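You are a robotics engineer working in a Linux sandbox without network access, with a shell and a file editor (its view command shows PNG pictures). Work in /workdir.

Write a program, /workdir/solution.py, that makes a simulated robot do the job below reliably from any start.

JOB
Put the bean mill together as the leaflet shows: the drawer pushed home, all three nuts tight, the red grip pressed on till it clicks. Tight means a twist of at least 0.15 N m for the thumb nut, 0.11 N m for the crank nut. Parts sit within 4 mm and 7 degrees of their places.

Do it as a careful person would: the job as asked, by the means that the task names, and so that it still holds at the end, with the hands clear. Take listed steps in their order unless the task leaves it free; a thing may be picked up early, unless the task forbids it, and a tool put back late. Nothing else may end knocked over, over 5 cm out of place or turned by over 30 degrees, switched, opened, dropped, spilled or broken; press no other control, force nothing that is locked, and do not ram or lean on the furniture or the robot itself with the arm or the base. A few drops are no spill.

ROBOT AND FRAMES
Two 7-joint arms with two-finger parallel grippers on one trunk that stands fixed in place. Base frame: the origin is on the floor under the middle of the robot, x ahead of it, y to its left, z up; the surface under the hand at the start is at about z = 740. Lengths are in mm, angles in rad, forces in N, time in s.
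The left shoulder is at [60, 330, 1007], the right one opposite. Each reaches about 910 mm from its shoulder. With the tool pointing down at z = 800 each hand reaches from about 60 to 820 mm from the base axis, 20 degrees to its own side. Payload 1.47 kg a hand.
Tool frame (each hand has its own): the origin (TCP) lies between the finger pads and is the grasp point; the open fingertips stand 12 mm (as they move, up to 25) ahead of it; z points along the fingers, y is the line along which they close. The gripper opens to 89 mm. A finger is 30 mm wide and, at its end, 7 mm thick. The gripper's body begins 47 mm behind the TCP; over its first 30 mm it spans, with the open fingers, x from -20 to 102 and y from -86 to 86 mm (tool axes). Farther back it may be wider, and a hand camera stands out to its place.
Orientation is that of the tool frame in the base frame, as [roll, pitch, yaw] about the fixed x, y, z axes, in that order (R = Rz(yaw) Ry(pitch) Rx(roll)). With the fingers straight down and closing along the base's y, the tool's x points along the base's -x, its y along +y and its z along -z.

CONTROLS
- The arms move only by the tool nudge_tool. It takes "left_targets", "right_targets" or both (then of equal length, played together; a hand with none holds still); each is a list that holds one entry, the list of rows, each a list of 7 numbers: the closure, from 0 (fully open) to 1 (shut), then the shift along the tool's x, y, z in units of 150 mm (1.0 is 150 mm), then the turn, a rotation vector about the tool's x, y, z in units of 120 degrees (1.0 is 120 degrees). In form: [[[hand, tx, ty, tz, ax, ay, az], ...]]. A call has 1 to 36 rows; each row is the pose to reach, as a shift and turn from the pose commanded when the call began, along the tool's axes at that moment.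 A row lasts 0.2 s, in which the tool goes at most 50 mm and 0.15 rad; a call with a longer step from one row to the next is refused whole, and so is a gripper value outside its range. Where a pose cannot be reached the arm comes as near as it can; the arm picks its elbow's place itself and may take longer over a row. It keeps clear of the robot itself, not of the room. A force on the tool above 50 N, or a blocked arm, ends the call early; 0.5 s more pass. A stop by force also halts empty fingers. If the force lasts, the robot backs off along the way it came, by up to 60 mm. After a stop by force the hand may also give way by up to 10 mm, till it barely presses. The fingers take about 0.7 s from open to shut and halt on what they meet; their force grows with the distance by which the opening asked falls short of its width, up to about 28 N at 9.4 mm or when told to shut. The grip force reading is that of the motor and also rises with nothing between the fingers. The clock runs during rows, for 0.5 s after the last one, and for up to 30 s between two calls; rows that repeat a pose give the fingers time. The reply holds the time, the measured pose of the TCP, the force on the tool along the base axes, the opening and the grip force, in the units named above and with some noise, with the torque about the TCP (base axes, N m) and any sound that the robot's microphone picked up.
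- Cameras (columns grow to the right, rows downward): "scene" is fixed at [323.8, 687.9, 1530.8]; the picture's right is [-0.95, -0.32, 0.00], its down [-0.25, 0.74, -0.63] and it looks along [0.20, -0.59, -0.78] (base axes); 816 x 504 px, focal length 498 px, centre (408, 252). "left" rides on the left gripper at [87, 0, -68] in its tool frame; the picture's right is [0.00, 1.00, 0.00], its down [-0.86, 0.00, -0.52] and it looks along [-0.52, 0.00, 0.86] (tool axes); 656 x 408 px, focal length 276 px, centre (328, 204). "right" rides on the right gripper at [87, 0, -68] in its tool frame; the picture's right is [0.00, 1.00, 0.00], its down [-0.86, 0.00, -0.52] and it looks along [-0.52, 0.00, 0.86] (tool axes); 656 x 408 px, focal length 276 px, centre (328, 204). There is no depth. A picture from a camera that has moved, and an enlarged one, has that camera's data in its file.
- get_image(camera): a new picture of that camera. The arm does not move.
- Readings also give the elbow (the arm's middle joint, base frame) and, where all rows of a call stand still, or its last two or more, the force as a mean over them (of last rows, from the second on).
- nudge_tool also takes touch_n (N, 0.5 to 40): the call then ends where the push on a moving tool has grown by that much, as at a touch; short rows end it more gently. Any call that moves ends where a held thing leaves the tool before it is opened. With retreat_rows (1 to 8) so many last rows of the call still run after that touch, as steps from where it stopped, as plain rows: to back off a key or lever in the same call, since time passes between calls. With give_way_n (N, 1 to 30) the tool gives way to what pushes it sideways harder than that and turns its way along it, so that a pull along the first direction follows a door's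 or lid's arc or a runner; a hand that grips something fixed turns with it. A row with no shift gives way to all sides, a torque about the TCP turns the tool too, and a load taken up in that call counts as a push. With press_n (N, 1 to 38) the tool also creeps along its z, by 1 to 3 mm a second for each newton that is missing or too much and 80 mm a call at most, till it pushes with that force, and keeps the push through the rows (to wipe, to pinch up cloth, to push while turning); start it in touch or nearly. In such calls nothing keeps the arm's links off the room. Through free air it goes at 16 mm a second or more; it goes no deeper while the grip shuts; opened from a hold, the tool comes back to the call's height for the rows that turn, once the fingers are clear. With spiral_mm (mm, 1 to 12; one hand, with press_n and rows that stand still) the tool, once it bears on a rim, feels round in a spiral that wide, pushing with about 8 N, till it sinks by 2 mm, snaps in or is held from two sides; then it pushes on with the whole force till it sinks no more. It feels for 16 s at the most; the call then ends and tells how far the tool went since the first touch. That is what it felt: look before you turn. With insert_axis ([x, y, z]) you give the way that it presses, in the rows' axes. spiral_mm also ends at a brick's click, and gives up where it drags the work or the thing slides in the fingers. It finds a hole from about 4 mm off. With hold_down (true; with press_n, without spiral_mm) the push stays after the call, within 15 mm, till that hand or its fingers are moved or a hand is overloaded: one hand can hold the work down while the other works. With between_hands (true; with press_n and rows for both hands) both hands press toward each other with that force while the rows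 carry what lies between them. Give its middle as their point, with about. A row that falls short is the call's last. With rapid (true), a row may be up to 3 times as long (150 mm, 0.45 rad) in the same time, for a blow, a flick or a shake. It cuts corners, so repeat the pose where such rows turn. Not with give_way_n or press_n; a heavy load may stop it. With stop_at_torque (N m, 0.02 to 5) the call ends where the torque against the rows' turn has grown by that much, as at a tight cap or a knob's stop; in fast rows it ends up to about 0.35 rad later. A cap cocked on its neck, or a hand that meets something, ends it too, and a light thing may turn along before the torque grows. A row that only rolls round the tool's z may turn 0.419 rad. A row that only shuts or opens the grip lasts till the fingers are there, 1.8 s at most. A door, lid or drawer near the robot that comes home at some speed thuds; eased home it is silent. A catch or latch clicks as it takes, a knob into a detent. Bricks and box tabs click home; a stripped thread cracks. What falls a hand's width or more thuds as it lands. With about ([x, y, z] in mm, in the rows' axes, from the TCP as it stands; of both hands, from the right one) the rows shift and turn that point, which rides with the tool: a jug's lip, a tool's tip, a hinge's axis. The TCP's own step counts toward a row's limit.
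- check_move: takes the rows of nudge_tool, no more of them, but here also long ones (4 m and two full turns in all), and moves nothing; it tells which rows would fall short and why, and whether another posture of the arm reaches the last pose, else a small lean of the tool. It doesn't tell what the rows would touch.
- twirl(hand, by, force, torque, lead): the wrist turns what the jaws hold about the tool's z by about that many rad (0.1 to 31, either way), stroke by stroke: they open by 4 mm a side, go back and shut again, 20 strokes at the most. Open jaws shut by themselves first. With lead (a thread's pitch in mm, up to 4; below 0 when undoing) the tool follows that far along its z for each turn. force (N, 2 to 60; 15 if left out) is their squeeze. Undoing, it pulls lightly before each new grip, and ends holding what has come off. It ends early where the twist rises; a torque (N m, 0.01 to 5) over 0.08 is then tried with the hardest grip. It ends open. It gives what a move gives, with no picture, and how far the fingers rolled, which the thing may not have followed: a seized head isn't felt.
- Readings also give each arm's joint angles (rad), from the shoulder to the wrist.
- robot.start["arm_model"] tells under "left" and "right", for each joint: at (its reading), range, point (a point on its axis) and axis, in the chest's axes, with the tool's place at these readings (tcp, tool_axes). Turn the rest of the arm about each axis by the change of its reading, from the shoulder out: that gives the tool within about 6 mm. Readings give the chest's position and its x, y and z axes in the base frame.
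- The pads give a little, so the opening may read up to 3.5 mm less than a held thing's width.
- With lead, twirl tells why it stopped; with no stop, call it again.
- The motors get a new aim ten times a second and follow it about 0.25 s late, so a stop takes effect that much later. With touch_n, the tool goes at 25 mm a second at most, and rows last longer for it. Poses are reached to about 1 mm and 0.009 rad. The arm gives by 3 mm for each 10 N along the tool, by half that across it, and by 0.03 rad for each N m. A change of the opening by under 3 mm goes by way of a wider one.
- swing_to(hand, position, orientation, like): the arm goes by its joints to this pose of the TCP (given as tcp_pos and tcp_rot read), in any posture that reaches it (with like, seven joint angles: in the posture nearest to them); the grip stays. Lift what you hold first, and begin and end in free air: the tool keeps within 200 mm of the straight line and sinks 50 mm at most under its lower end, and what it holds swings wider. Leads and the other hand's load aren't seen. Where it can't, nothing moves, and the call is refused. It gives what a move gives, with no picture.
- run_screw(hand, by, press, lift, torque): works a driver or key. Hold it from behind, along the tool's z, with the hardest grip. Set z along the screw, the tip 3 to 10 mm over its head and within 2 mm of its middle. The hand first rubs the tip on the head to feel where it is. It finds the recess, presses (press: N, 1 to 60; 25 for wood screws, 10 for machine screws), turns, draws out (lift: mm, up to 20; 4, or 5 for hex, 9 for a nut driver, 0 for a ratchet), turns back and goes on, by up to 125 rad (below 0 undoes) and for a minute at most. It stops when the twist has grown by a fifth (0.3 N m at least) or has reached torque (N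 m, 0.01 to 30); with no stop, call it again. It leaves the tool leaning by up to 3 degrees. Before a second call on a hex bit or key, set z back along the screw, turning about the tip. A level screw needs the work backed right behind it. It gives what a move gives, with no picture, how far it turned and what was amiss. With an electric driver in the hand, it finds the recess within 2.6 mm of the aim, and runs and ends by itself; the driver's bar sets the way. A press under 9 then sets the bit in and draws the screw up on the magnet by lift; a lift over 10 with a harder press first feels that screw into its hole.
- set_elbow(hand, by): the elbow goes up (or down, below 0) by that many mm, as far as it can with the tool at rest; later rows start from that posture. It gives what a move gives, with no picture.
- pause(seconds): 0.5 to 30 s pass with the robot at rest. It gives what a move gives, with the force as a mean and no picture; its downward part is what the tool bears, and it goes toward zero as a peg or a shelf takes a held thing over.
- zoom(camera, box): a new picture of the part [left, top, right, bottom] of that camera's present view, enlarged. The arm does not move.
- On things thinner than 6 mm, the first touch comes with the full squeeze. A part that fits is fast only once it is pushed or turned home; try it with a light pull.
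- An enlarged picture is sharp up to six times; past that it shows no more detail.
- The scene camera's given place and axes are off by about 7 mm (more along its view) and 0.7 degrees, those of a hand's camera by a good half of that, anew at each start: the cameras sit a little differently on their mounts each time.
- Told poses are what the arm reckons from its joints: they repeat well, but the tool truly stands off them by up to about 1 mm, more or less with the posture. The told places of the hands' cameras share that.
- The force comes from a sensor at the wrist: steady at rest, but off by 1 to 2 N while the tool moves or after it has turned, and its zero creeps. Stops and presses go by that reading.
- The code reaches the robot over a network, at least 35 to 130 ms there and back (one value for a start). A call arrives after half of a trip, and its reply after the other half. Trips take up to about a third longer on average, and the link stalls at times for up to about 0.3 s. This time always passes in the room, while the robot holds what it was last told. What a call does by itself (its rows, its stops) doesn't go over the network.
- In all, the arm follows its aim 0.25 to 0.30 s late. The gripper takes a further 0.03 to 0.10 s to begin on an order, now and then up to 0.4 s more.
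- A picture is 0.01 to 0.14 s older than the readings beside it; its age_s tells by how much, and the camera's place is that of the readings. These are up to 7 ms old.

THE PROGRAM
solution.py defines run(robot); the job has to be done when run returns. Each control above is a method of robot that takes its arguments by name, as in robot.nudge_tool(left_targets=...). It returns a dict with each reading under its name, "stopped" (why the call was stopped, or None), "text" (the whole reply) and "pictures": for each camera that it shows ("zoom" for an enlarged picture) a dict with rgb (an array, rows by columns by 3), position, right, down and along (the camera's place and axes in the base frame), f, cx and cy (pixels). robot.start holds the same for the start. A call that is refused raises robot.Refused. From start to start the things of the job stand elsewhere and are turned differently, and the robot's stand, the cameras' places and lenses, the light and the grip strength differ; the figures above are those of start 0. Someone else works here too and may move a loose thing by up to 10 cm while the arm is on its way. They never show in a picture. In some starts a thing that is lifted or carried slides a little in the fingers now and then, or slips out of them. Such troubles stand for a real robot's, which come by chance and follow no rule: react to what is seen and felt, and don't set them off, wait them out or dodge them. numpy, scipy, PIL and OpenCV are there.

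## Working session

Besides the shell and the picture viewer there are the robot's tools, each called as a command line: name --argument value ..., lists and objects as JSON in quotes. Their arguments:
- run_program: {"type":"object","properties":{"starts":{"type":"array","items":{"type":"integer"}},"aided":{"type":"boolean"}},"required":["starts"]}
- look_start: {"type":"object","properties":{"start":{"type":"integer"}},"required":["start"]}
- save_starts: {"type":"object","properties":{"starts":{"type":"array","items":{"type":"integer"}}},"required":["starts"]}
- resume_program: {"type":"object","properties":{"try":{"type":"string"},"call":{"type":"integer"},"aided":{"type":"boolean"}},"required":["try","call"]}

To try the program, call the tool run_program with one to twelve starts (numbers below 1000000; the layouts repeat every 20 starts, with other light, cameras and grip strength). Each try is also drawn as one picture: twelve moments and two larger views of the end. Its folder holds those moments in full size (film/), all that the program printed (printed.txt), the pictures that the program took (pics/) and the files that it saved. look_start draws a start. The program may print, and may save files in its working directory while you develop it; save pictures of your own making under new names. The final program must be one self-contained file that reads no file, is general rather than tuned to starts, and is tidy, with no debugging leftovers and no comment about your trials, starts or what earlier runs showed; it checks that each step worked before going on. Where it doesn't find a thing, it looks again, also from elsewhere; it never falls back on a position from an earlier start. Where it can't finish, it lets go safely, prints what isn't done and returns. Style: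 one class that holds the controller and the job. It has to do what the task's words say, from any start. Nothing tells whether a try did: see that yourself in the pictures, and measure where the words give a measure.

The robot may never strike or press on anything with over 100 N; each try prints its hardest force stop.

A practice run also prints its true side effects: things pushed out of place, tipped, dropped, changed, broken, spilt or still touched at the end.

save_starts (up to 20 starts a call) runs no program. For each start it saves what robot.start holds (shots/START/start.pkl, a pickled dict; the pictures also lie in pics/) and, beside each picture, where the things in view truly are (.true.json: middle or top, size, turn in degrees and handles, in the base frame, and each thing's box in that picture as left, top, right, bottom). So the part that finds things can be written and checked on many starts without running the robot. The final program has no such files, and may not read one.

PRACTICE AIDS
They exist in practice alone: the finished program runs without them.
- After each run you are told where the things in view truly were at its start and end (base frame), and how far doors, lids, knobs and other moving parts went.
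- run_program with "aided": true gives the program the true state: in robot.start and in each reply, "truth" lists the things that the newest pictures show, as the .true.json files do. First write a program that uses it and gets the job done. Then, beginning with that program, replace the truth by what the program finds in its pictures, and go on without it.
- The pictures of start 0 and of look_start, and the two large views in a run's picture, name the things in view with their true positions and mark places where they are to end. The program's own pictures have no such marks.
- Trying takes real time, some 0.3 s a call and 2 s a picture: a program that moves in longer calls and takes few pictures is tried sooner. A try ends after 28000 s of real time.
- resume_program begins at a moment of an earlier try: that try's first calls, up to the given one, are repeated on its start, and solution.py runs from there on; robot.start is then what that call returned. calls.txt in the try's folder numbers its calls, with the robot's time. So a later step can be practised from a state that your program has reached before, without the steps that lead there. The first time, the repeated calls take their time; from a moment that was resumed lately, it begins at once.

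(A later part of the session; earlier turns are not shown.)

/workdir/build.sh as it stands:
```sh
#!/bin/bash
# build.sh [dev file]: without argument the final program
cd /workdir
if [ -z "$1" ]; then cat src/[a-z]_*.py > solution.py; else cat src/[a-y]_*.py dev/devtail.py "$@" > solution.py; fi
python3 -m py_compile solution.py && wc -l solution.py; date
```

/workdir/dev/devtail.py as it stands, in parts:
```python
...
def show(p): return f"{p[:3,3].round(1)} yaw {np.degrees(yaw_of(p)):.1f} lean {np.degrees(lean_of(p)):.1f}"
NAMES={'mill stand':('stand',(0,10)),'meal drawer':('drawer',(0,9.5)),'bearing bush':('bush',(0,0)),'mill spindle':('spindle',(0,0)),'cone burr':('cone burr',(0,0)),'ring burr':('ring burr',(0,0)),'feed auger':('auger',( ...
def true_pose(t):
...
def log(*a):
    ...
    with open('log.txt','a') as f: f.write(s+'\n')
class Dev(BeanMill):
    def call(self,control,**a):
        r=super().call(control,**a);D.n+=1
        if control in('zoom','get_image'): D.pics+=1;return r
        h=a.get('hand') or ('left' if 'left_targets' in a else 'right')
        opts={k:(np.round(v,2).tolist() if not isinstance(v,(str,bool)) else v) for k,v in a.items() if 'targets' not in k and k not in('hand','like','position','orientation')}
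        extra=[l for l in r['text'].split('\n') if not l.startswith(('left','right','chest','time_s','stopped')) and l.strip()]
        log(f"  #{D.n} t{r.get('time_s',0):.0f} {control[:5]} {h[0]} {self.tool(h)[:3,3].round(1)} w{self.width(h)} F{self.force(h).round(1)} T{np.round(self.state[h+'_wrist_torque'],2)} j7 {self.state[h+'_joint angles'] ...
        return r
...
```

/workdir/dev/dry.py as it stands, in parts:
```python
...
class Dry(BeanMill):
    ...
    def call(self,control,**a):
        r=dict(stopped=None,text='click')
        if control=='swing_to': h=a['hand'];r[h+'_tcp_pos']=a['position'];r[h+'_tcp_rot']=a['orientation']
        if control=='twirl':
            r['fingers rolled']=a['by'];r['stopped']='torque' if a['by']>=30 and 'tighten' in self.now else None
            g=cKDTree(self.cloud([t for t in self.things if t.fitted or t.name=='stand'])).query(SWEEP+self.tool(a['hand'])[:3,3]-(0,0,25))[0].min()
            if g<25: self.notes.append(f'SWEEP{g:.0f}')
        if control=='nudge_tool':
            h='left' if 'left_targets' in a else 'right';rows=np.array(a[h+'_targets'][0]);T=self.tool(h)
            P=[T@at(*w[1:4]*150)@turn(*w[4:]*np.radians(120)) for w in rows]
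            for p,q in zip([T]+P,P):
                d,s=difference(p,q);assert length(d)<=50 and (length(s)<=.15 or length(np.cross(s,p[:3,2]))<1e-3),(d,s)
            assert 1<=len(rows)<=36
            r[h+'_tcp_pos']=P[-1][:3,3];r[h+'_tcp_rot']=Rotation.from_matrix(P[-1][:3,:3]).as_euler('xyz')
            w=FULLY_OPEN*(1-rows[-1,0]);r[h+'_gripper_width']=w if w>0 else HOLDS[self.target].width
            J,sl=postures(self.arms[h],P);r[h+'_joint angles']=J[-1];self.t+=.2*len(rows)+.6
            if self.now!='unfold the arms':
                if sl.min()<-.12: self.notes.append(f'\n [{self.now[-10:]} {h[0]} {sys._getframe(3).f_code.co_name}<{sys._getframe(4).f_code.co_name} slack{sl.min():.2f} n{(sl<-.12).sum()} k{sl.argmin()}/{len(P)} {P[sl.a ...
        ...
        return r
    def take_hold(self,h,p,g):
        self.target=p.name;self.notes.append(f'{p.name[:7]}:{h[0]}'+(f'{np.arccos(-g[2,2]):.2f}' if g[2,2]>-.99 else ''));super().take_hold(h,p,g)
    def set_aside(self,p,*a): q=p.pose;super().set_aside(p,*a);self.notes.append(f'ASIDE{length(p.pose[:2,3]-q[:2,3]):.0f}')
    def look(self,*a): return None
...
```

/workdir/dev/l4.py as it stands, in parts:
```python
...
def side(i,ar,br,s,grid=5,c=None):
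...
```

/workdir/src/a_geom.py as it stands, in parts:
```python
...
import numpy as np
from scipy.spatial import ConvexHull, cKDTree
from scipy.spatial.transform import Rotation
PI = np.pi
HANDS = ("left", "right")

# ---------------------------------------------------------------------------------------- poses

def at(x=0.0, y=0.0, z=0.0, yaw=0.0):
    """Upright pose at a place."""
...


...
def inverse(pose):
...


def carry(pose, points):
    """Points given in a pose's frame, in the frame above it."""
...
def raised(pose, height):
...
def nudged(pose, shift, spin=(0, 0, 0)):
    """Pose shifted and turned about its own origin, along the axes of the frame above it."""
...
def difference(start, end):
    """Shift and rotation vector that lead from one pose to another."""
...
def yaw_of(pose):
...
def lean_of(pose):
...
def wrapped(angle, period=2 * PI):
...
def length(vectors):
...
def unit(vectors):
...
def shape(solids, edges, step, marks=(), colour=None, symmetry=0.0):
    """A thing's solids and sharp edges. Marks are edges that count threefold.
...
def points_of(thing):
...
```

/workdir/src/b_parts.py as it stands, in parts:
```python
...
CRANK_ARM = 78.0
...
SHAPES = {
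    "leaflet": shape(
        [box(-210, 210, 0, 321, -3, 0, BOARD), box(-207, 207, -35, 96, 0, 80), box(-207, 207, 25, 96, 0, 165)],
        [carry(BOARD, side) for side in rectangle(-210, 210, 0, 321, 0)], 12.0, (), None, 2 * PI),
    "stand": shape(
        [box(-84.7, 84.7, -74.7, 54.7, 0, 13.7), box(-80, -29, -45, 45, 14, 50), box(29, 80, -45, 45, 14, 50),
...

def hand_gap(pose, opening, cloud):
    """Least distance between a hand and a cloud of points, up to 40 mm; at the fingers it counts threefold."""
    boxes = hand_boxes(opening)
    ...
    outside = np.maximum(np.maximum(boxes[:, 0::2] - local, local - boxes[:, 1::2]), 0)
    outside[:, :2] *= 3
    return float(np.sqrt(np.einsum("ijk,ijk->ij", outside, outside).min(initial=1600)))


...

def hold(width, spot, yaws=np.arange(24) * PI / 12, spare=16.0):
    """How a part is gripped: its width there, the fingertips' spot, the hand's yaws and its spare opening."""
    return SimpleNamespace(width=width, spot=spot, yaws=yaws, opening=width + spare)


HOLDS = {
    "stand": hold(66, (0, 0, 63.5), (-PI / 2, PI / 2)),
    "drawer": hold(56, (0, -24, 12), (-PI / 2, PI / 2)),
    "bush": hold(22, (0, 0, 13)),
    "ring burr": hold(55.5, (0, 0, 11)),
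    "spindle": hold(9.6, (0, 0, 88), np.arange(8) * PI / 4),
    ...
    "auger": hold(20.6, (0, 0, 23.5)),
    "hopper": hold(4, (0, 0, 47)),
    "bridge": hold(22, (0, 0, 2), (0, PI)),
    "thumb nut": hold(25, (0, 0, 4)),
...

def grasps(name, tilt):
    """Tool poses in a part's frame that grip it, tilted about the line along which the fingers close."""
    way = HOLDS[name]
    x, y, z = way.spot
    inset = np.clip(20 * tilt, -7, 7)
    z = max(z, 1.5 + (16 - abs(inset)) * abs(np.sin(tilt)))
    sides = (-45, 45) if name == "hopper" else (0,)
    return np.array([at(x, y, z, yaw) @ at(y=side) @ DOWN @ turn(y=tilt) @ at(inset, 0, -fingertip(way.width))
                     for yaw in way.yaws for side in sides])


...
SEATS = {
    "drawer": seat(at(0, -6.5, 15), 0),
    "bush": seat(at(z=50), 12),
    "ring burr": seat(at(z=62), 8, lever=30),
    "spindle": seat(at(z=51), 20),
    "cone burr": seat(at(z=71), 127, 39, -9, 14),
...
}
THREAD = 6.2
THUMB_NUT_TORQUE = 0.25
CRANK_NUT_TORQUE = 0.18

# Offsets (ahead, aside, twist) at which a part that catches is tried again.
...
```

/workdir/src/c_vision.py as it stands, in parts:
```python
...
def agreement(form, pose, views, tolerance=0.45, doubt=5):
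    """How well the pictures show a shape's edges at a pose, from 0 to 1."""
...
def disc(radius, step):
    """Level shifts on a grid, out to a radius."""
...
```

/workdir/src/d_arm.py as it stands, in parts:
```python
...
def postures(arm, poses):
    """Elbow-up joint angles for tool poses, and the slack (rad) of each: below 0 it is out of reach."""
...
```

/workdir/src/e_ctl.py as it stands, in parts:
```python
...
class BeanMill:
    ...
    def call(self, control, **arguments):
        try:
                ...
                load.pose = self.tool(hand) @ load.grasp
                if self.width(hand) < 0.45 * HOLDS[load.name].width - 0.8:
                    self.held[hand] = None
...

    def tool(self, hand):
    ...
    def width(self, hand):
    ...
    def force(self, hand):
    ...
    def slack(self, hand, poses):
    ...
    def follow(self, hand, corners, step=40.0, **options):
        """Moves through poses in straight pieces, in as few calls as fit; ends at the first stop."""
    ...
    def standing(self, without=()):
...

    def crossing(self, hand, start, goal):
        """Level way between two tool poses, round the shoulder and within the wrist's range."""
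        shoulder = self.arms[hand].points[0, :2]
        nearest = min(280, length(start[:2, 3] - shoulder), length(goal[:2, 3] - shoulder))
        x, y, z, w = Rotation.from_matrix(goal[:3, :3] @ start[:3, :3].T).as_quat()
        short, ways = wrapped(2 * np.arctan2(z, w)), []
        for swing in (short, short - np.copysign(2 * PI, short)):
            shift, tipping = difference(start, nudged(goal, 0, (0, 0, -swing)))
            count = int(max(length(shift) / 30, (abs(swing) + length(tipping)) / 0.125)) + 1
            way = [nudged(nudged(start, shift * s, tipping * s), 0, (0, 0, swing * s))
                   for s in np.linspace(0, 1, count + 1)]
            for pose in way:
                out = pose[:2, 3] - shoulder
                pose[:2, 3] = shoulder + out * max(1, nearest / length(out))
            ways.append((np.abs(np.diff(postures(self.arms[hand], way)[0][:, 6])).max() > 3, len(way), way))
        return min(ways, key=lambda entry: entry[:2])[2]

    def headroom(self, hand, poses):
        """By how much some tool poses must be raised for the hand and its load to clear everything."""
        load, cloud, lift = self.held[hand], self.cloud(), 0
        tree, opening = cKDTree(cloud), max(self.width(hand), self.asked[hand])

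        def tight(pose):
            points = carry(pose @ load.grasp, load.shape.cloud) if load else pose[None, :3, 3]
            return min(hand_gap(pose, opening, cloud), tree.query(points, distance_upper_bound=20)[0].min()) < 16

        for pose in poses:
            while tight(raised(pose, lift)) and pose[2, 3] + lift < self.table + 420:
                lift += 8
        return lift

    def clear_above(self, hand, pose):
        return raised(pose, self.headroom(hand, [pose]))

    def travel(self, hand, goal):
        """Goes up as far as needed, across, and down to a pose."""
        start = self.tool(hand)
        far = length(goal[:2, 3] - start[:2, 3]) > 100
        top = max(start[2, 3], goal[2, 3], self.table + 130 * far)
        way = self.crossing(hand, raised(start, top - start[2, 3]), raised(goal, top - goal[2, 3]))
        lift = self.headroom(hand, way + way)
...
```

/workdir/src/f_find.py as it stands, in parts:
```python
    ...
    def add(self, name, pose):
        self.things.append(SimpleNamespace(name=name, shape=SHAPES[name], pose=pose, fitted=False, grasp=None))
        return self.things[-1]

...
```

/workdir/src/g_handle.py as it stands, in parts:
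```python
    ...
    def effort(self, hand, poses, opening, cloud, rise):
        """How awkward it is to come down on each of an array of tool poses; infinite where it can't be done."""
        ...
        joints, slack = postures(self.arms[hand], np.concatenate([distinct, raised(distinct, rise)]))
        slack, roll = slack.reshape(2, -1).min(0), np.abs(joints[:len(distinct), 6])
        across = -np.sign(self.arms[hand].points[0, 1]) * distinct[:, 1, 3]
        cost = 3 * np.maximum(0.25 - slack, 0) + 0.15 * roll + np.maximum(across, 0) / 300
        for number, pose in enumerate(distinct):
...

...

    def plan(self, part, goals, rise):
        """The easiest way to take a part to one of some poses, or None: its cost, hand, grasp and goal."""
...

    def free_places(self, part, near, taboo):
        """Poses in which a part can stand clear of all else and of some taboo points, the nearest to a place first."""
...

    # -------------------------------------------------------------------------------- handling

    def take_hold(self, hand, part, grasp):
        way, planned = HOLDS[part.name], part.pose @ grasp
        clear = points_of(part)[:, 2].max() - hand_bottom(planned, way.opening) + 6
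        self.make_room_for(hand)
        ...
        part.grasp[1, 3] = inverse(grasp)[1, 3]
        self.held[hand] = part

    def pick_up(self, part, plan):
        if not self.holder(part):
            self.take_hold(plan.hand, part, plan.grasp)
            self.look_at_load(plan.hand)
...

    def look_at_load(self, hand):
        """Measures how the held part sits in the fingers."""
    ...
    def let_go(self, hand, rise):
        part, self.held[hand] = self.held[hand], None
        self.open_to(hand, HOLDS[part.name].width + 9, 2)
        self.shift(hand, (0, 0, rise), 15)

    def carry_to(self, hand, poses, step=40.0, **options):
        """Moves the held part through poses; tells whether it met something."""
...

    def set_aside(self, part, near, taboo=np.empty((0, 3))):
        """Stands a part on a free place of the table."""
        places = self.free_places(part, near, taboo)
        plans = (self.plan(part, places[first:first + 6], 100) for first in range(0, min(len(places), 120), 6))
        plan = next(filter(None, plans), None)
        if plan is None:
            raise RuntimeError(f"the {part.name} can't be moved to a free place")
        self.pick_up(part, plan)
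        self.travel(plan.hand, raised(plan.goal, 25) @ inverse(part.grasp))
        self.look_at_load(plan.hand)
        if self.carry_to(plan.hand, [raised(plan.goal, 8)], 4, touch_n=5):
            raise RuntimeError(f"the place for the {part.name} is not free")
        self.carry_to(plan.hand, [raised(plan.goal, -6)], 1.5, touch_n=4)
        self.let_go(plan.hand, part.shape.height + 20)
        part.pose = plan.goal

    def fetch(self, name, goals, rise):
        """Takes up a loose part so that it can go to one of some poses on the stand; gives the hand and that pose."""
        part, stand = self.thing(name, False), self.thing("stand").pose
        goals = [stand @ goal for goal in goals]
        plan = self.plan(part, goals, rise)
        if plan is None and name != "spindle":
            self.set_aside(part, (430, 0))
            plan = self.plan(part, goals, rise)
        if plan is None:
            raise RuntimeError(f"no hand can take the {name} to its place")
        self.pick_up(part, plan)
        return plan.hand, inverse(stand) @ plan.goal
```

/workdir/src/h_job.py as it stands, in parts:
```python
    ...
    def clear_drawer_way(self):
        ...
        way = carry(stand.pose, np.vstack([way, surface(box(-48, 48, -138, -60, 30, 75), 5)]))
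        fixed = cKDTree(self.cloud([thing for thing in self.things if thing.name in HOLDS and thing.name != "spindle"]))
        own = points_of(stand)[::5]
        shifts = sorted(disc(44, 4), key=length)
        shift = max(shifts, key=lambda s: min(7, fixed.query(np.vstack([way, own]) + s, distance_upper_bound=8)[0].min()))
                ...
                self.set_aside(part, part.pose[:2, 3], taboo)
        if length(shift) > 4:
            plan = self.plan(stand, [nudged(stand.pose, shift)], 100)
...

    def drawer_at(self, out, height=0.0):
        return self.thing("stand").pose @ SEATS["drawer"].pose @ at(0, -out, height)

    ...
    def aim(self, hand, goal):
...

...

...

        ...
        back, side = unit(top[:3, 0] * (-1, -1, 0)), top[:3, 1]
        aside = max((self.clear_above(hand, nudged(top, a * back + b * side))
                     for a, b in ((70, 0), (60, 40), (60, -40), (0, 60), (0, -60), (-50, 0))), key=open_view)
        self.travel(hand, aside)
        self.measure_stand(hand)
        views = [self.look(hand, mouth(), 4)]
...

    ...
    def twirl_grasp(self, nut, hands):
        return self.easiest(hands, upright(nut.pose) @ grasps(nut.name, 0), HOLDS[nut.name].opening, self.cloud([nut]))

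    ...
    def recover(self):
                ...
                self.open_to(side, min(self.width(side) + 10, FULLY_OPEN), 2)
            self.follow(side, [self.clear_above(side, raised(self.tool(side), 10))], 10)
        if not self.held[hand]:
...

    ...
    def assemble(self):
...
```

```bash
cd /workdir && python3 - <<'E'
s=open('src/e_ctl.py').read()
a=s.index('    def crossing(');b=s.index('    # ------',a)
s=s[:a]+'''    def crossing(self, hand, start, goal):
        """The way between two tool poses, round the shoulder and within the wrist's range."""
        shoulder = self.arms[hand].points[0, :2]
        nearest = min(280, length(start[:2, 3] - shoulder), length(goal[:2, 3] - shoulder))
        shift = goal[:3, 3] - start[:3, 3]
        tipping = unit(np.cross(start[:3, 2], goal[:3, 2])) * lean_of(inverse(start) @ goal)
        short, ways = yaw_of(inverse(nudged(start, 0, tipping)) @ goal), []
        for roll in (short, short - np.copysign(2 * PI, short)):
            count = int(max(length(shift) / 28, np.hypot(roll, length(tipping)) / 0.105)) + 1
            way = [nudged(start, shift * s, tipping * s) @ at(yaw=roll * s) for s in np.linspace(0, 1, count + 1)]
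            for pose in way:
                out = pose[:2, 3] - shoulder
                pose[:2, 3] = shoulder + out * max(1, nearest / length(out))
            ways.append((np.abs(np.diff(postures(self.arms[hand], way)[0][:, 6])).max() > 3, len(way), way))
        return min(ways, key=lambda entry: entry[:2])[2]

    def cleared(self, hand, poses, margins=16.0):
        """Some tool poses, each raised till the hand and its load clear everything by its margin."""
        load, cloud, result = self.held[hand], self.cloud(), []
        tree, opening = cKDTree(cloud), max(self.width(hand), self.asked[hand])

        def gap(pose):
            points = carry(pose @ load.grasp, load.shape.cloud) if load else carry(pose, [(0, 0, 20)])
            return min(hand_gap(pose, opening, cloud, 1), tree.query(points, distance_upper_bound=30)[0].min())

        for pose, margin in zip(poses, np.broadcast_to(margins, len(poses))):
            while gap(pose) < margin and pose[2, 3] < self.table + 420:
                pose = raised(pose, 6)
            result.append(pose)
        return result

    def travel(self, hand, goal):
        """Goes to a pose in an arch over all that stands in the way."""
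        way = self.crossing(hand, self.tool(hand), goal)
        numbers = np.arange(len(way))
        from_ends = np.array([min(length(pose[:2, 3] - end[:2, 3]) for end in (way[0], goal)) for pose in way])
        way = [raised(pose, max(0, self.table + min(3 * far, 130) - pose[2, 3])) for pose, far in zip(way, from_ends)]
        way = self.cleared(hand, way, np.minimum(8 * np.minimum(numbers, numbers[::-1]), 20))
        heights = maximum_filter1d([pose[2, 3] for pose in way], 3)
        arch = np.minimum(np.maximum.accumulate(heights), np.maximum.accumulate(heights[::-1])[::-1])
        way = [raised(pose, height - pose[2, 3]) for pose, height in zip(way, arch)]
        reply = self.follow(hand, [way[0], *way, way[-1], goal], 32 if self.held[hand] else 45)
        if reply["stopped"] or length(self.tool(hand)[:3, 3] - goal[:3, 3]) > 5:
            raise RuntimeError(f"the {hand} hand did not get where it was sent")

'''+s[b:]
s=s.replace("HOLDS[load.name].width","load.hold.width")
open('src/e_ctl.py','w').write(s)
s=open('src/a_geom.py').read()
s=s.replace("from scipy.spatial import C","from scipy.ndimage import maximum_filter1d\nfrom scipy.spatial import C")
open('src/a_geom.py','w').write(s)

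s=open('src/b_parts.py').read()
s=s.replace('''def hand_gap(pose, opening, cloud):
    """Least distance between a hand and a cloud of points, up to 40 mm; at the fingers it counts threefold."""''','''def hand_gap(pose, opening, cloud, finger_weight=3):
    """Least distance between a hand and a cloud of points, up to 40 mm; at the fingers it counts by a weight."""''').replace("outside[:, :2] *= 3","outside[:, :2] *= finger_weight")
s=s.replace('''def hold(width, spot, yaws=np.arange(24) * PI / 12, spare=16.0):
    """How a part is gripped: its width there, the fingertips' spot, the hand's yaws and its spare opening."""
    return SimpleNamespace(width=width, spot=spot, yaws=yaws, opening=width + spare)''','''def hold(width, spot, yaws=np.arange(24) * PI / 12, sides=(0,)):
    """How a thing is gripped: its width there, the fingertips' spot, the hand's yaws and its offsets to the side."""
    return SimpleNamespace(width=width, spot=spot, yaws=yaws, sides=sides, opening=width + 14)''')
s=s.replace('hold(4, (0, 0, 47)),','hold(4, (0, 0, 47), sides=(-45, 45)),').replace('"bridge": hold(22, (0, 0, 2), (0, PI)),','"bridge": hold(21.6, (0, 0, 16)),')
s=s.replace('''    "drawer": hold(56''','''    "block": hold(60, (52, 0, 8), (0, PI)),
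    "drawer": hold(56''')
s=s.replace('''}


def grasps(name, tilt):''','''}

# Holds that are good enough to move a part out of a tight corner.
SPARE_HOLDS = {"drawer": [hold(56, (0, 15, 12), (-PI / 2, PI / 2)), hold(3.5, (0, 0, 18), (-PI / 2, PI / 2), (-26.5, 26.5))],
               "crank": [hold(7.8, (CRANK_ARM, 0, 9))]}


def grasps(way, tilt):''').replace("    way = HOLDS[name]\n","").replace('''    sides = (-45, 45) if name == "hopper" else (0,)\n''','').replace("for side in sides])","for side in way.sides])")
open('src/b_parts.py','w').write(s)

s=open('src/f_find.py').read()
s=s.replace("self.things.append(SimpleNamespace(name=name, shape=SHAPES[name], pose=pose, fitted=False, grasp=None))","self.things.append(SimpleNamespace(name=name, shape=SHAPES[name], pose=pose, home=pose[:3, 3], fitted=False))")
open('src/f_find.py','w').write(s)

s=open('src/g_handle.py').read()
a=s.index('    def plan(');b=s.index('    def free_places')
s=s[:a]+'''    def plan(self, part, goals, rise, spare_holds=()):
        """The easiest way to take a part to one of some poses, or None: its cost, hand, hold, grasp and goal."""
        cloud, holder, best = self.cloud([part]), self.holder(part), None
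        if holder:
            choices = [(0, holder, part.hold, inverse(part.grasp)[None])]
        else:
            choices = [(4 * abs(tilt) + 3 * number, hand, way, grasps(way, tilt))
                       for number, way in enumerate([HOLDS[part.name], *spare_holds])
                       for tilt in (0, 0.25, -0.25, 0.4, 0.55, -0.55) for hand in HANDS]
        for extra, hand, way, options in choices:
            if best and best.cost < extra + 0.6:
                continue
            taking = 0 if holder else self.effort(hand, part.pose @ options, way.opening, cloud, 70)
            if np.isfinite(taking).any():
                cost = extra + taking + self.effort(hand, np.array(goals)[:, None] @ options, way.width + 9, cloud, rise)
                goal, grasp = np.unravel_index(cost.argmin(), cost.shape)
                if cost.min() < (best.cost if best else np.inf):
                    best = SimpleNamespace(cost=cost.min(), hand=hand, hold=way, grasp=options[grasp], goal=goals[goal])
        return best

    def room_for(self, thing, pose, others):
        """How far a thing at a pose is from a tree of level points; 0 if it might be off the table."""
        points = carry(pose, thing.shape.cloud[::len(thing.shape.cloud) // 80 + 1])[:, :2]
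        on_table = (points @ self.ground[:, :2].T + self.ground[:, 2]).max() < 0
        return min(others.query(points, distance_upper_bound=40)[0].min(), 40) if on_table else 0

    def free_places(self, part, near, taboo):
        """Poses in which a part can stand clear of all else and of some taboo points, the nearest to a place first."""
        others = cKDTree(np.vstack([self.cloud([part]), taboo])[:, :2])
        turns = np.arange(-2, 2) * PI / 4 if part.shape.symmetry > 2 else (0,)
        poses = [at(x, y, self.table, yaw_of(part.pose) + angle) for x, y, _ in disc(400, 20) + (*near, 0) for angle in turns]
        places = [(self.room_for(part, pose, others), pose) for pose in poses]
        places.sort(key=lambda entry: length(entry[1][:2, 3] - near) - 5 * entry[0])
        return [pose for room, pose in places if room > 12]

'''+s[s.index('    # -------------------------------------------------------------------------------- handling'):]
s=s.replace('''    def take_hold(self, hand, part, grasp):
        way, planned = HOLDS[part.name], part.pose @ grasp
''','''    def take_hold(self, part, plan):
        hand, way, grasp, planned = plan.hand, plan.hold, plan.grasp, part.pose @ plan.grasp
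''').replace("        self.held[hand] = part\n","        part.hold, self.held[hand] = way, part\n").replace("self.take_hold(plan.hand, part, plan.grasp)","self.take_hold(part, plan)").replace("HOLDS[part.name].width + 9, 2","part.hold.width + 9, 2")
a=s.index('    def set_aside(')
s=s[:a]+'''    def set_aside(self, part, near, taboo=np.empty((0, 3))):
        """Stands a part on a free place of the table; tells whether there is a way to."""
        places, spare_holds = self.free_places(part, near, taboo), SPARE_HOLDS.get(part.name, ())
        plans = (self.plan(part, goals, 60, spare_holds) for goals in (places[:4], places[4:40:4], places[40:400:30]) if goals)
        plan = next(filter(None, plans), None)
        if plan is None:
            return False
        self.pick_up(part, plan)
        self.travel(plan.hand, raised(plan.goal, 25) @ inverse(part.grasp))
        self.look_at_load(plan.hand)
        if self.carry_to(plan.hand, [raised(plan.goal, 8)], 4, touch_n=5):
            raise RuntimeError(f"the place for the {part.name} is not free")
        self.carry_to(plan.hand, [raised(plan.goal, -6)], 1.5, touch_n=4)
        self.let_go(plan.hand, part.shape.height + 20)
        part.pose = plan.goal
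        return True

    def slide(self, thing, goals):
        """Slides the stand or the block over the table to one of some poses; tells whether there is a way to."""
        plan, before = self.plan(thing, goals, 60), thing.pose
        if plan is None:
            return False
        self.take_hold(thing, plan)
        self.shift(plan.hand, (plan.goal[:3, 3] - thing.pose[:3, 3]) * (1, 1, 0), 3)
        self.let_go(plan.hand, thing.shape.height - plan.hold.spot[2] + 20)
        for rider in self.standing([thing]):
            if length(rider.pose[:2, 3] - before[:2, 3]) < 10:
                rider.pose = thing.pose @ inverse(before) @ rider.pose
        return True

    def thin_out(self, part):
        """Moves the nearest thing that hems a part in."""
        own = cKDTree(points_of(part)[:, :2])
        for thing in sorted(self.standing([part]), key=lambda other: own.query(points_of(other)[:, :2])[0].min())[:4]:
            if thing.name == "block":
                others = cKDTree(self.cloud([thing, self.thing("spindle")])[:, :2])
                goals = [at(*thing.home + shift, yaw_of(thing.pose)) for shift in disc(LEEWAY, 6)]
                goals = [goal for goal in goals if self.room_for(thing, goal, others) > 6]
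                if goals and self.slide(thing, sorted(goals, key=lambda goal: -self.room_for(thing, goal, own))[:3]):
                    return
            elif thing.name in SEATS and thing.name != "spindle" and not thing.fitted:
                if self.set_aside(thing, thing.pose[:2, 3], disc(60, 10) + part.pose[:3, 3]):
                    return

    def fetch(self, name, goals, rise):
        """Takes up a loose part so that it can go to one of some poses on the stand; gives the hand and that pose."""
        part, stand = self.thing(name, False), self.thing("stand").pose
        for _ in range(4):
            plan = self.plan(part, [stand @ goal for goal in goals], rise)
            if plan:
                self.pick_up(part, plan)
                return plan.hand, inverse(stand) @ plan.goal
            if name == "spindle" or not self.set_aside(part, BETWEEN_HANDS):
                self.thin_out(part)
        raise RuntimeError(f"no hand can take the {name} to its place")

'''
open('src/g_handle.py','w').write(s)

s=open('src/b_parts.py').read()
s=s.replace('''THREAD = 6.2
''','''THREAD = 6.2
LEEWAY = 43.0
BETWEEN_HANDS = (430, 0)
''')
open('src/b_parts.py','w').write(s)

s=open('src/h_job.py').read()
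s=s.replace('''thing.name in HOLDS and thing.name != "spindle"]))''','''thing.name not in ("leaflet", "block", "spindle")]))''')
s=s.replace("sorted(disc(44, 4), key=length)","[np.zeros(3), *sorted(disc(LEEWAY, 4) + stand.home - stand.pose[:3, 3], key=length)]")
a=s.index("        if length(shift) > 4:");b=s.index("    def drawer_at")
s=s[:a]+'''        if length(shift) > 5 and not self.slide(stand, [nudged(stand.pose, shift)]):
            raise RuntimeError("no hand can slide the stand")

'''+s[b:]
s=s.replace('''        aside = max((self.clear_above(hand, nudged(top, a * back + b * side))
                     for a, b in ((70, 0), (60, 40), (60, -40), (0, 60), (0, -60), (-50, 0))), key=open_view)
        self.travel(hand, aside)
''','''        offsets = ((70, 0), (60, 40), (60, -40), (0, 60), (0, -60), (-50, 0))
        self.travel(hand, max(self.cleared(hand, [nudged(top, a * back + b * side) for a, b in offsets]), key=open_view))
''')
s=s.replace("[self.clear_above(side, raised(self.tool(side), 10))]","self.cleared(side, [raised(self.tool(side), 10)], 8)").replace("grasps(nut.name, 0)","grasps(HOLDS[nut.name], 0)")
open('src/h_job.py','w').write(s)
s=open('dev/dry.py').read()
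s=s.replace("def take_hold(self,h,p,g):\n","def take_hold(self,p,plan):\n        h,g=plan.hand,plan.grasp;self.w=plan.hold.width\n").replace("super().take_hold(h,p,g)","super().take_hold(p,plan)").replace("HOLDS[self.target].width","self.w").replace("np.arccos(-g[2,2]):.2f","np.arcsin(g[2,0]):.2f")
s=s.replace("q=p.pose;super().set_aside(p,*a);self.notes.append(f'ASIDE{length(p.pose[:2,3]-q[:2,3]):.0f}')","q=p.pose;r=super().set_aside(p,*a);self.notes.append(f'ASIDE{length(p.pose[:2,3]-q[:2,3]):.0f}');return r")
s=s.replace("{p.name[:7]}","{p.name[:2]+p.name[-1]}")
open('dev/dry.py','w').write(s)
E
./build.sh; cd dev; export OMP_NUM_THREADS=1; (python3 dry.py 'range(10)' > /tmp/a.txt 2>&1 & python3 dry.py 'range(10,20)' > /tmp/b.txt 2>&1; wait); cat /tmp/a.txt /tmp/b.txt | cut -c1-500 | head -60
```

```text
1584 solution.py
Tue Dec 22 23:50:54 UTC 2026
0 497s cpu17 tht:l ASIDE85 drr:l buh:r rir:l spe:r cor:l-0.55 aur:l hor:l0.55 bre:l tht:l crk:l crt:l grp:r
1 494s cpu18 crt:l ASIDE45 drr:l buh:l rir:l spe:r cor:l-0.55 aur:l hor:l0.55 bre:l tht:l crk:r crt:l grp:r
2 512s cpu17 bre:r ASIDE60 drr:l buh:r rir:l spe:r cor:l-0.55 aur:l0.40 hor:l0.55 bre:r tht:l crk:l crt:l grp:l [n the grip gap0]
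3 485s cpu17 bre:l ASIDE261 drr:l buh:l rir:l spe:r cor:l-0.55 aur:l hor:l0.55 bre:l tht:l crk:r crt:r0.25 grp:r
4 490s cpu17 drr:l buh:l rir:l spe:l cor:l-0.55 aur:l-0.25 hor:l-0.55 bre:l tht:r crk:r crt:l grp:r [n the grip gap0]
5 532s cpu20 aur:r ASIDE179 drr:l buh:l rir:l spe:r cor:r0.40 aur:r hor:l0.55 
 [the hopper l take_hold<take_hold slack-1.00 n1 k0/5 [598. 293. 829.] z[ 0.5 -0.1] [ 0.   0.3  0.   2.4 -0.1 -0.1  0.2]] bre:r tht:r crk:r crt:r-0.25 [ crank nut gap2] grp:r
6 564s cpu20 buh:r ASIDE28 rir:l ASIDE45 std:l drr:l buh:l rir:l spe:r cor:l-0.55 aur:l0.40 hor:l0.55 bre:r tht:r crk:r crt:r grp:r [n the grip gap0] 
 [n the grip r shift<let_go slack-0.13 n1 k2/3 [541. 150. 993.] z[-0. -0.] [0.8 0.9 0.  0.6 0.  1.6 0.1]] 
 [withdraw r travel<make_room_for slack-0.19 n2 k0/27 [541. 150. 996.] z[-0. -0.] [0.8 1.  0.  0.5 0.  1.7 0.1]]
7 502s cpu18 drr:l-0.25 buh:l rir:l spe:r cor:l-0.55 aur:l-0.55 hor:l-0.55 bre:l tht:l tht:r crk:r crt:r grp:l [n the grip gap0]
8 567s cpu20 grp:l ASIDE80 std:l drr:l ASIDE19 drr:l buh:r rir:l spe:r cor:l-0.55 aur:l-0.55 hor:l-0.55 bre:r tht:r crk:r ASIDE285 crk:r crt:r grp:l [n the grip gap0]
9 492s cpu17 drr:r buh:r rir:l spe:l cor:l-0.55 aur:l0.40 hor:l-0.55 bre:l-0.25 tht:r tht:l crk:r crt:r-0.25 grp:r [n the grip gap0]
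10 471s cpu16 drr:l buh:l rir:l spe:r cor:l0.40 aur:l0.40 hor:l-0.55 bre:l tht:l tht:r crk:l crt:r grp:l
11 517s cpu17 bre:l ASIDE63 drr:l buh:r rir:l spe:r cor:l0.40 aur:l0.40 hor:l0.55 bre:l tht:r crk:r crt:r grp:r
12 490s cpu17 drr:l buh:r rir:r spe:r cor:l-0.55 aur:l-0.55 hor:l-0.55 bre:r tht:r crk:r crt:r grp:r
13 539s cpu19 crt:r ASIDE82 drr:l buh:r rir:l spe:r cor:r-0.55 aur:l hor:l0.55 bre:r tht:r crk:r crt:r grp:r-0.25 [n the grip gap0]
14 540s cpu19 bre:r ASIDE204 drr:r buh:r rir:l spe:r cor:l-0.55 aur:l hor:l0.55 bre:r tht:r tht:r-0.55 crk:r crt:l grp:r
15 502s cpu18 bre:l ASIDE284 drr:l buh:l rir:l spe:l cor:l0.40 aur:l0.40 hor:l-0.55 bre:l tht:l tht:r crk:r crt:l grp:r
16 495s cpu17 rir:l ASIDE60 drr:l buh:r ASIDE187 buh:l rir:l spe:l cor:l0.55 aur:l hor:l0.55 bre:l tht:l tht:l0.25 crk:l crt:l grp:l
17 505s cpu16 drr:l buh:r rir:l spe:r cor:l0.40 aur:l0.40 hor:l0.55 bre:l tht:r crk:r crt:r grp:r [n the grip gap0]
18 531s cpu20 cor:l ASIDE60 drr:l ASIDE0 blk:r-0.25 buh:r0.25 ASIDE250 buh:l rir:l spe:l0.25 cor:l0.40 aur:l0.40 hor:l0.55 bre:l tht:l tht:r0.25 crk:l crt:l grp:r0.25
19 487s cpu14 drr:l buh:l rir:l spe:l cor:l-0.55 aur:l0.40 hor:l0.55 bre:l tht:r0.25 tht:r crk:r crt:l grp:r
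```

```bash
cd /workdir && python3 - <<'E'
s=open('src/g_handle.py').read()
s=s.replace('''        slack, roll = slack.reshape(2, -1).min(0), np.abs(joints[:len(distinct), 6])
''','''        slack, (bend, roll) = slack.reshape(2, -1).min(0), np.abs(joints[:len(distinct), 5:].T)
''').replace("cost = 3 * np.maximum(0.25 - slack, 0) + 0.15 * roll + np.maximum(across, 0) / 300","cost = 3 * np.maximum(0.3 - np.minimum(slack, bend), 0) + 0.15 * roll + np.maximum(across, 0) / 300")
open('src/g_handle.py','w').write(s)
s=open('dev/devtail.py').read()
a=s.index('class Dev(')
s=s[:a]+'''def rel(a,b):
    d,r=difference(a,b);return f"{d.round(1)} {np.degrees(r).round(1)}"
class Dev(BeanMill):
    k=0
    def call(self,control,**a):
        try: return super().call(control,**a)
        except RuntimeError as e:
            if 'refused' in str(e): log('  REFUSED',str(e)[:300])
            raise
        finally: self.note(control,a,self.state)
    def note(self,control,a,r):
        D.n+=1
        extra=[l for l in r['text'].split('\\n') if not l.startswith(('left','right','chest','time_s','stopped','picture','truth')) and l.strip()]
        if control in('zoom','get_image'):
            D.pics+=1
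            if any('sound' in l or 'hear' in l for l in extra): log('  PIC',extra)
            return
        h=a.get('hand') or ('left' if 'left_targets' in a else 'right')
        opts=' '.join(f'{k}={v:.3g}' for k,v in a.items() if 'targets' not in k and k not in('hand','like','position','orientation','insert_axis'))
        f=sys._getframe(2)
        while f.f_code.co_name in('play','follow','shift','carry_to','call'): f=f.f_back
        log(f"  #{D.n} t{r.get('time_s',0):.0f} {f.f_code.co_name} {h[0]} {self.tool(h)[:3,3].round(1)} w{self.width(h)} F{self.force(h).round(1)}"+(f" T{np.round(self.state[h+'_wrist_torque'],2)}" if control=='twirl' else '')+(f" J{np.round(self.state[h+'_joint angles'],1)} e{self.state[h+'_elbow'][2]:.0f}" if f.f_code.co_name in('travel','unwind') else ''),opts,(r['stopped'] or '').replace('the force on the tool changed by as much as was asked','TOUCH').split('; the commanded')[0],' | '.join(extra)[:300])
    def look(self,hand,*a,**k):
        v=super().look(hand,*a,**k);v.number=D.pics
        D.views.append(dict(number=D.pics,hand=hand,tool=self.tool(hand),width=self.width(hand),correction=self.correction[hand],things=[(t.name,t.pose) for t in self.things],truth=self.state.get('truth'),step=self.k))
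        return v
    def refit(self,thing,views,*a,**k):
        before=thing.pose;ok=super().refit(thing,views,*a,**k);T=[t for t in self.state.get('truth') or [] if t['name'] in NAMES and NAMES[t['name']][0]==thing.name];err=''
        if T:
            t=min(T,key=lambda t:length(t['centre']-thing.pose[:3,3]));q=true_pose(t)[1]
            mid=carry(thing.pose,(*-np.array(NAMES[t['name']][1]),thing.shape.height/2))
            err=f" ERR {(mid-t['centre']).round(1)} yaw {np.degrees(wrapped(yaw_of(thing.pose)-yaw_of(q),thing.shape.symmetry or 1e-9)):.0f} truetilt {t['tilt']}"
        log(f" fit {thing.name} in {sys._getframe(1).f_code.co_name} pics {[v.number for v in views]} {'ok' if ok else 'FAILED'} {agreement(thing.shape,thing.pose,views):.2f} moved {rel(before,thing.pose)} -> {show(thing.pose)}"+err)
        D.fits.append(dict(name=thing.name,pics=[v.number for v in views],pose=thing.pose,before=before,ok=ok,held=bool(self.holder(thing)),where=sys._getframe(1).f_code.co_name))
        return ok
    def add(self,name,pose): log(' found',name,show(pose));return super().add(name,pose)
    def take_hold(self,part,plan): log(f' plan {part.name} {plan.hand} cost {plan.cost:.1f} tilt {np.arcsin(plan.grasp[2,0]):.2f}');super().take_hold(part,plan)
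    def report(self,text): log('!!',text);print(f"t{self.state['time_s']:.0f} k{self.k}",text[:90])
    def steps(self): return super().steps()[self.k:globals().get('STOP')]
    def persist(self,action,*a):
        if self.k>1: self.save()
        log('=== STEP',self.k,action.__name__,*a,f'real {time.time()-T0:.0f}');ok=super().persist(action,*a);self.k+=1;return ok
    def save(self):
        d={k:v for k,v in self.__dict__.items() if k!='robot'}
        d['state']={k:v for k,v in self.state.items() if k!='pictures'};d['sounds']=''
        for v in self.lenses.values(): v.channels=v.free=None;v.fields={}
        for t in self.things: t.shape=None
        pickle.dump(d,open(f'state{D.n}.pkl','wb'))
        for t in self.things: t.shape=SHAPES[t.name]
        log('SAVED',D.n)
    @classmethod
    def begin(cls,robot):
        if 'RESUME' in globals():
            m=cls.__new__(cls);m.__dict__=pickle.loads(zlib.decompress(base64.b64decode(RESUME)));m.robot=robot;m.state.update(robot.start);D.n=RESUME_N
            for t in m.things: t.shape=SHAPES[t.name]
            return m
        return cls(robot)
import sys;T0=time.time()
def main(m): m.assemble()
def run(robot):
    m=Dev.begin(robot)
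    try: main(m)
    except Exception:
        log(traceback.format_exc());print(traceback.format_exc()[-600:])
    pickle.dump((D.views,D.fits,robot.start.get('truth')),open('log.pkl','wb'))
'''
open('dev/devtail.py','w').write(s)
E
echo > dev/none.py; ./build.sh dev/none.py
```

```text
1662 solution.py
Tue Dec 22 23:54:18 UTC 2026
```

run_program --starts '[46,58,40,52]' --aided true

```text
start 46: the program ran to its end; ended at 229 s after 120 calls; force stops 0; side effects: none; picture: runs/017_start46/film.png
truly, at the start (base frame, mm): mill stand middle [594.0, 73.0, 823.0], turned 95.0 degrees; meal drawer middle [495.0, 388.0, 756.0], turned -73.0 degrees; bearing bush middle [485.0, 33.0, 750.0], turned -110.0 degrees; mill spindle middle [624.0, -97.0, 817.0], turned -82.0 degrees; cone burr middle [481.0, 194.0, 754.0], turned -21.0 degrees; ring burr middle [468.0, 102.0, 753.0], turned 97.0 degrees; feed auger middle [394.0, 41.0, 756.0], turned -175.0 degrees; bean hopper middle [760.0, 316.0, 769.0], turned 137.0 degrees; bearing bridge middle [413.0, -89.0, 755.0], turned 81.0 degrees; mill crank middle [421.0, -240.0, 752.0], turned -147.0 degrees; thumb nut middle [567.0, -311.0, 747.0], turned 174.0 degrees; thumb nut middle [403.0, -340.0, 747.0], turned -153.0 degrees; crank nut middle [477.0, -110.0, 748.0], turned -60.0 degrees; crank grip middle [508.0, -291.0, 757.0], turned -153.0 degrees; spindle block middle [627.0, -121.0, 752.0], turned -82.0 degrees; chilli dish middle [403.0, 490.0, 750.0], turned 90.0 degrees
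truly, at the end (base frame, mm): mill stand middle [594.0, 73.0, 823.0], turned 95.0 degrees; meal drawer middle [495.0, 388.0, 756.0], turned -73.0 degrees; bearing bush middle [464.0, 34.0, 750.0], turned -110.0 degrees; mill spindle middle [624.0, -97.0, 817.0], turned -82.0 degrees; cone burr middle [481.0, 194.0, 754.0], turned -21.0 degrees; ring burr middle [428.0, 121.0, 753.0], turned 50.0 degrees; feed auger middle [394.0, 41.0, 756.0], turned -175.0 degrees; bean hopper middle [760.0, 316.0, 769.0], turned 137.0 degrees; bearing bridge middle [413.0, -89.0, 755.0], turned 81.0 degrees; mill crank middle [421.0, -240.0, 752.0], turned -147.0 degrees; thumb nut middle [567.0, -311.0, 747.0], turned 174.0 degrees; thumb nut middle [403.0, -340.0, 747.0], turned -153.0 degrees; crank nut middle [477.0, -110.0, 748.0], turned -60.0 degrees; crank grip middle [508.0, -291.0, 757.0], turned -153.0 degrees; chilli dish middle [403.0, 490.0, 750.0], turned 90.0 degrees; sauce pot lid middle [403.0, 564.0, 745.0], turned 90.0 degrees
t119 k2 Trouble: the fingers met something on the way to the stand.
t158 k2 Trouble: the fingers met something on the way to the stand.
t180 k2 Trouble: the fingers met something on the way to the stand.
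t203 k2 Trouble: the fingers met something on the way to the stand.
t224 k2 Trouble: the fingers met something on the way to the stand.
t229 k4 Not done: clear the drawer's way; put in the drawer; push the drawer home; put on the bush

start 58: the program ran to its end; ended at 497 s after 290 calls; force stops 0; side effects: mill hopper is still touched; picture: runs/017_start58/film.png
truly, at the start (base frame, mm): mill stand middle [617.0, 137.0, 823.0], turned -90.0 degrees; meal drawer middle [470.0, 263.0, 756.0], turned -82.0 degrees; bearing bush middle [739.0, -63.0, 750.0], turned 138.0 degrees; mill spindle middle [698.0, -56.0, 817.0], turned -91.0 degrees; cone burr middle [513.0, 99.0, 754.0], turned -172.0 degrees; ring burr middle [631.0, 320.0, 753.0], turned -97.0 degrees; feed auger middle [734.0, 22.0, 756.0], turned 121.0 degrees; bean hopper middle [778.0, 429.0, 769.0], turned 72.0 degrees; bearing bridge middle [428.0, 29.0, 755.0], turned 109.0 degrees; mill crank middle [531.0, -31.0, 752.0], turned 119.0 degrees; thumb nut middle [457.0, -138.0, 747.0], turned -1.0 degrees; thumb nut middle [691.0, -233.0, 747.0], turned 101.0 degrees; crank nut middle [603.0, -37.0, 748.0], turned 99.0 degrees; crank grip middle [604.0, -146.0, 757.0], turned -36.0 degrees; spindle block middle [698.0, -80.0, 752.0], turned -91.0 degrees; chilli dish middle [453.0, 540.0, 750.0], turned 90.0 degrees
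truly, at the end (base frame, mm): mill stand middle [617.0, 137.0, 823.0], turned -90.0 degrees; meal drawer middle [612.0, 137.0, 771.0], turned -90.0 degrees; mill spindle middle [628.0, 136.0, 864.0], turned -89.0 degrees; cone burr middle [628.0, 136.0, 825.0], turned -178.0 degrees; ring burr middle [627.0, 137.0, 815.0], turned -91.0 degrees; feed auger middle [628.0, 136.0, 855.0], turned 92.0 degrees; bean hopper middle [333.0, 394.0, 1040.0], turned 81.0 degrees; bearing bridge middle [428.0, 29.0, 755.0], turned 109.0 degrees; mill crank middle [531.0, -31.0, 752.0], turned 119.0 degrees; thumb nut middle [457.0, -138.0, 747.0], turned -1.0 degrees; thumb nut middle [691.0, -233.0, 747.0], turned 101.0 degrees; crank nut middle [603.0, -37.0, 748.0], turned 99.0 degrees; crank grip middle [604.0, -146.0, 757.0], turned -36.0 degrees; chilli dish middle [453.0, 540.0, 750.0], turned 90.0 degrees; sauce pot lid middle [453.0, 614.0, 745.0], turned 90.0 degrees; sauce pot lid middle [453.0, 690.0, 745.0], turned 90.0 degrees
t205 k5 Trouble: the bush is not where it was.
t392 k10 Trouble: the fingers did not close on the hopper.
t416 k10 Trouble: the fingers did not close on the hopper.
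t440 k10 Trouble: the fingers did not close on the hopper.
t466 k10 Trouble: the fingers did not close on the hopper.
t492 k10 Trouble: the fingers did not close on the hopper.
t497 k12 Not done: put on the hopper; put on the bridge; put on the first thumb nut; put on the sec

start 40: the program ran to its end; ended at 318 s after 216 calls; force stops 0; side effects: mill bush is still touched; picture: runs/017_start40/film.png
truly, at the start (base frame, mm): mill stand middle [557.0, 98.0, 823.0], turned -87.0 degrees; meal drawer middle [432.0, 411.0, 756.0], turned -52.0 degrees; bearing bush middle [612.0, -165.0, 750.0], turned 57.0 degrees; mill spindle middle [643.0, -44.0, 817.0], turned -76.0 degrees; cone burr middle [409.0, 237.0, 754.0], turned 73.0 degrees; ring burr middle [555.0, 316.0, 753.0], turned -177.0 degrees; feed auger middle [681.0, 64.0, 756.0], turned -137.0 degrees; bean hopper middle [692.0, 398.0, 769.0], turned 1.0 degrees; bearing bridge middle [394.0, -4.0, 755.0], turned -80.0 degrees; mill crank middle [533.0, -63.0, 752.0], turned -30.0 degrees; thumb nut middle [670.0, 174.0, 747.0], turned -65.0 degrees; thumb nut middle [455.0, 112.0, 747.0], turned 89.0 degrees; crank nut middle [424.0, -183.0, 748.0], turned 74.0 degrees; crank grip middle [368.0, -170.0, 757.0], turned 4.0 degrees; spindle block middle [648.0, -67.0, 752.0], turned -76.0 degrees
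truly, at the end (base frame, mm): mill stand middle [557.0, 98.0, 823.0], turned -87.0 degrees; meal drawer middle [552.0, 97.0, 771.0], turned -87.0 degrees; bearing bush middle [447.0, 14.0, 752.0], turned 79.0 degrees; mill spindle middle [643.0, -44.0, 817.0], turned -76.0 degrees; cone burr middle [409.0, 237.0, 754.0], turned 73.0 degrees; ring burr middle [555.0, 316.0, 753.0], turned -177.0 degrees; feed auger middle [681.0, 64.0, 756.0], turned -137.0 degrees; bean hopper middle [692.0, 398.0, 769.0], turned 1.0 degrees; bearing bridge middle [394.0, -4.0, 755.0], turned -80.0 degrees; mill crank middle [533.0, -63.0, 752.0], turned -30.0 degrees; thumb nut middle [670.0, 174.0, 747.0], turned -65.0 degrees; thumb nut middle [476.0, 231.0, 747.0], turned 89.0 degrees; crank nut middle [424.0, -183.0, 748.0], turned 74.0 degrees; crank grip middle [368.0, -170.0, 757.0], turned 4.0 degrees; spindle block middle [648.0, -67.0, 752.0], turned -76.0 degrees; mill leaflet middle [827.0, 100.0, 873.0], turned -90.0 degrees
t127 k3 Trouble: something lies in front of the slot.
t135 k3 Trouble: something lies in front of the slot.
t144 k3 Trouble: something lies in front of the slot.
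t152 k3 Trouble: something lies in front of the slot.
t266 k5 Trouble: the bush does not go down to its place.
t273 k5 Trouble: the place for the bush is not free.
t279 k5 Trouble: the place for the bush is not free.
t285 k5 Trouble: the place for the bush is not free.
t291 k5 Trouble: the place for the bush is not free.
t295 k6 Trouble: the place for the bush is not free.
t301 k6 Trouble: the place for the bush is not free.
t307 k6 Trouble: the place for the bush is not free.
t312 k6 Trouble: the place for the bush is not free.
t318 k6 Trouble: the place for the bush is not free.
t318 k7 Not done: put on the bush; put on the ring burr; put on the spindle; put on the cone burr;

start 52: the program ran to its end; ended at 452 s after 285 calls; force stops 0; side effects: mill hopper is still touched; picture: runs/017_start52/film.png
truly, at the start (base frame, mm): mill stand middle [449.0, 53.0, 823.0], turned -83.0 degrees; meal drawer middle [392.0, 282.0, 756.0], turned -167.0 degrees; bearing bush middle [313.0, -30.0, 750.0], turned 151.0 degrees; mill spindle middle [536.0, -122.0, 817.0], turned -86.0 degrees; cone burr middle [537.0, 291.0, 754.0], turned 146.0 degrees; ring burr middle [582.0, 59.0, 753.0], turned -89.0 degrees; feed auger middle [370.0, 382.0, 756.0], turned -46.0 degrees; bean hopper middle [637.0, 389.0, 769.0], turned 103.0 degrees; bearing bridge middle [350.0, -265.0, 755.0], turned -59.0 degrees; mill crank middle [391.0, -116.0, 752.0], turned 6.0 degrees; thumb nut middle [543.0, -256.0, 747.0], turned 10.0 degrees; thumb nut middle [462.0, -261.0, 747.0], turned -62.0 degrees; crank nut middle [637.0, -214.0, 748.0], turned 46.0 degrees; crank grip middle [261.0, -77.0, 757.0], turned 96.0 degrees; spindle block middle [537.0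, -146.0, 752.0], turned -86.0 degrees; mill leaflet middle [727.0, 50.0, 873.0], turned -90.0 degrees
truly, at the end (base frame, mm): mill stand middle [449.0, 53.0, 823.0], turned -83.0 degrees; meal drawer middle [443.0, 52.0, 771.0], turned -83.0 degrees; bearing bush middle [459.0, 55.0, 800.0], turned 159.0 degrees; mill spindle middle [460.0, 54.0, 865.0], turned -81.0 degrees; cone burr middle [459.0, 54.0, 825.0], turned -171.0 degrees; ring burr middle [459.0, 55.0, 815.0], turned -82.0 degrees; feed auger middle [460.0, 54.0, 855.0], turned -82.0 degrees; bean hopper middle [366.0, 484.0, 1042.0], turned -173.0 degrees; bearing bridge middle [350.0, -265.0, 755.0], turned -59.0 degrees; mill crank middle [391.0, -116.0, 752.0], turned 6.0 degrees; thumb nut middle [543.0, -256.0, 747.0], turned 10.0 degrees; thumb nut middle [462.0, -261.0, 747.0], turned -62.0 degrees; crank nut middle [637.0, -214.0, 748.0], turned 46.0 degrees; crank grip middle [261.0, -77.0, 757.0], turned 96.0 degrees; chilli dish middle [303.0, 490.0, 750.0], turned 90.0 degrees; parcel tin middle [418.0, 580.0, 758.0], turned -91.0 degrees
t351 k10 Trouble: the fingers did not close on the hopper.
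t374 k10 Trouble: the fingers did not close on the hopper.
t399 k10 Trouble: the fingers did not close on the hopper.
t424 k10 Trouble: the fingers did not close on the hopper.
t448 k10 Trouble: the fingers did not close on the hopper.
t452 k12 Not done: put on the hopper; put on the bridge; put on the first thumb nut; put on the sec
```

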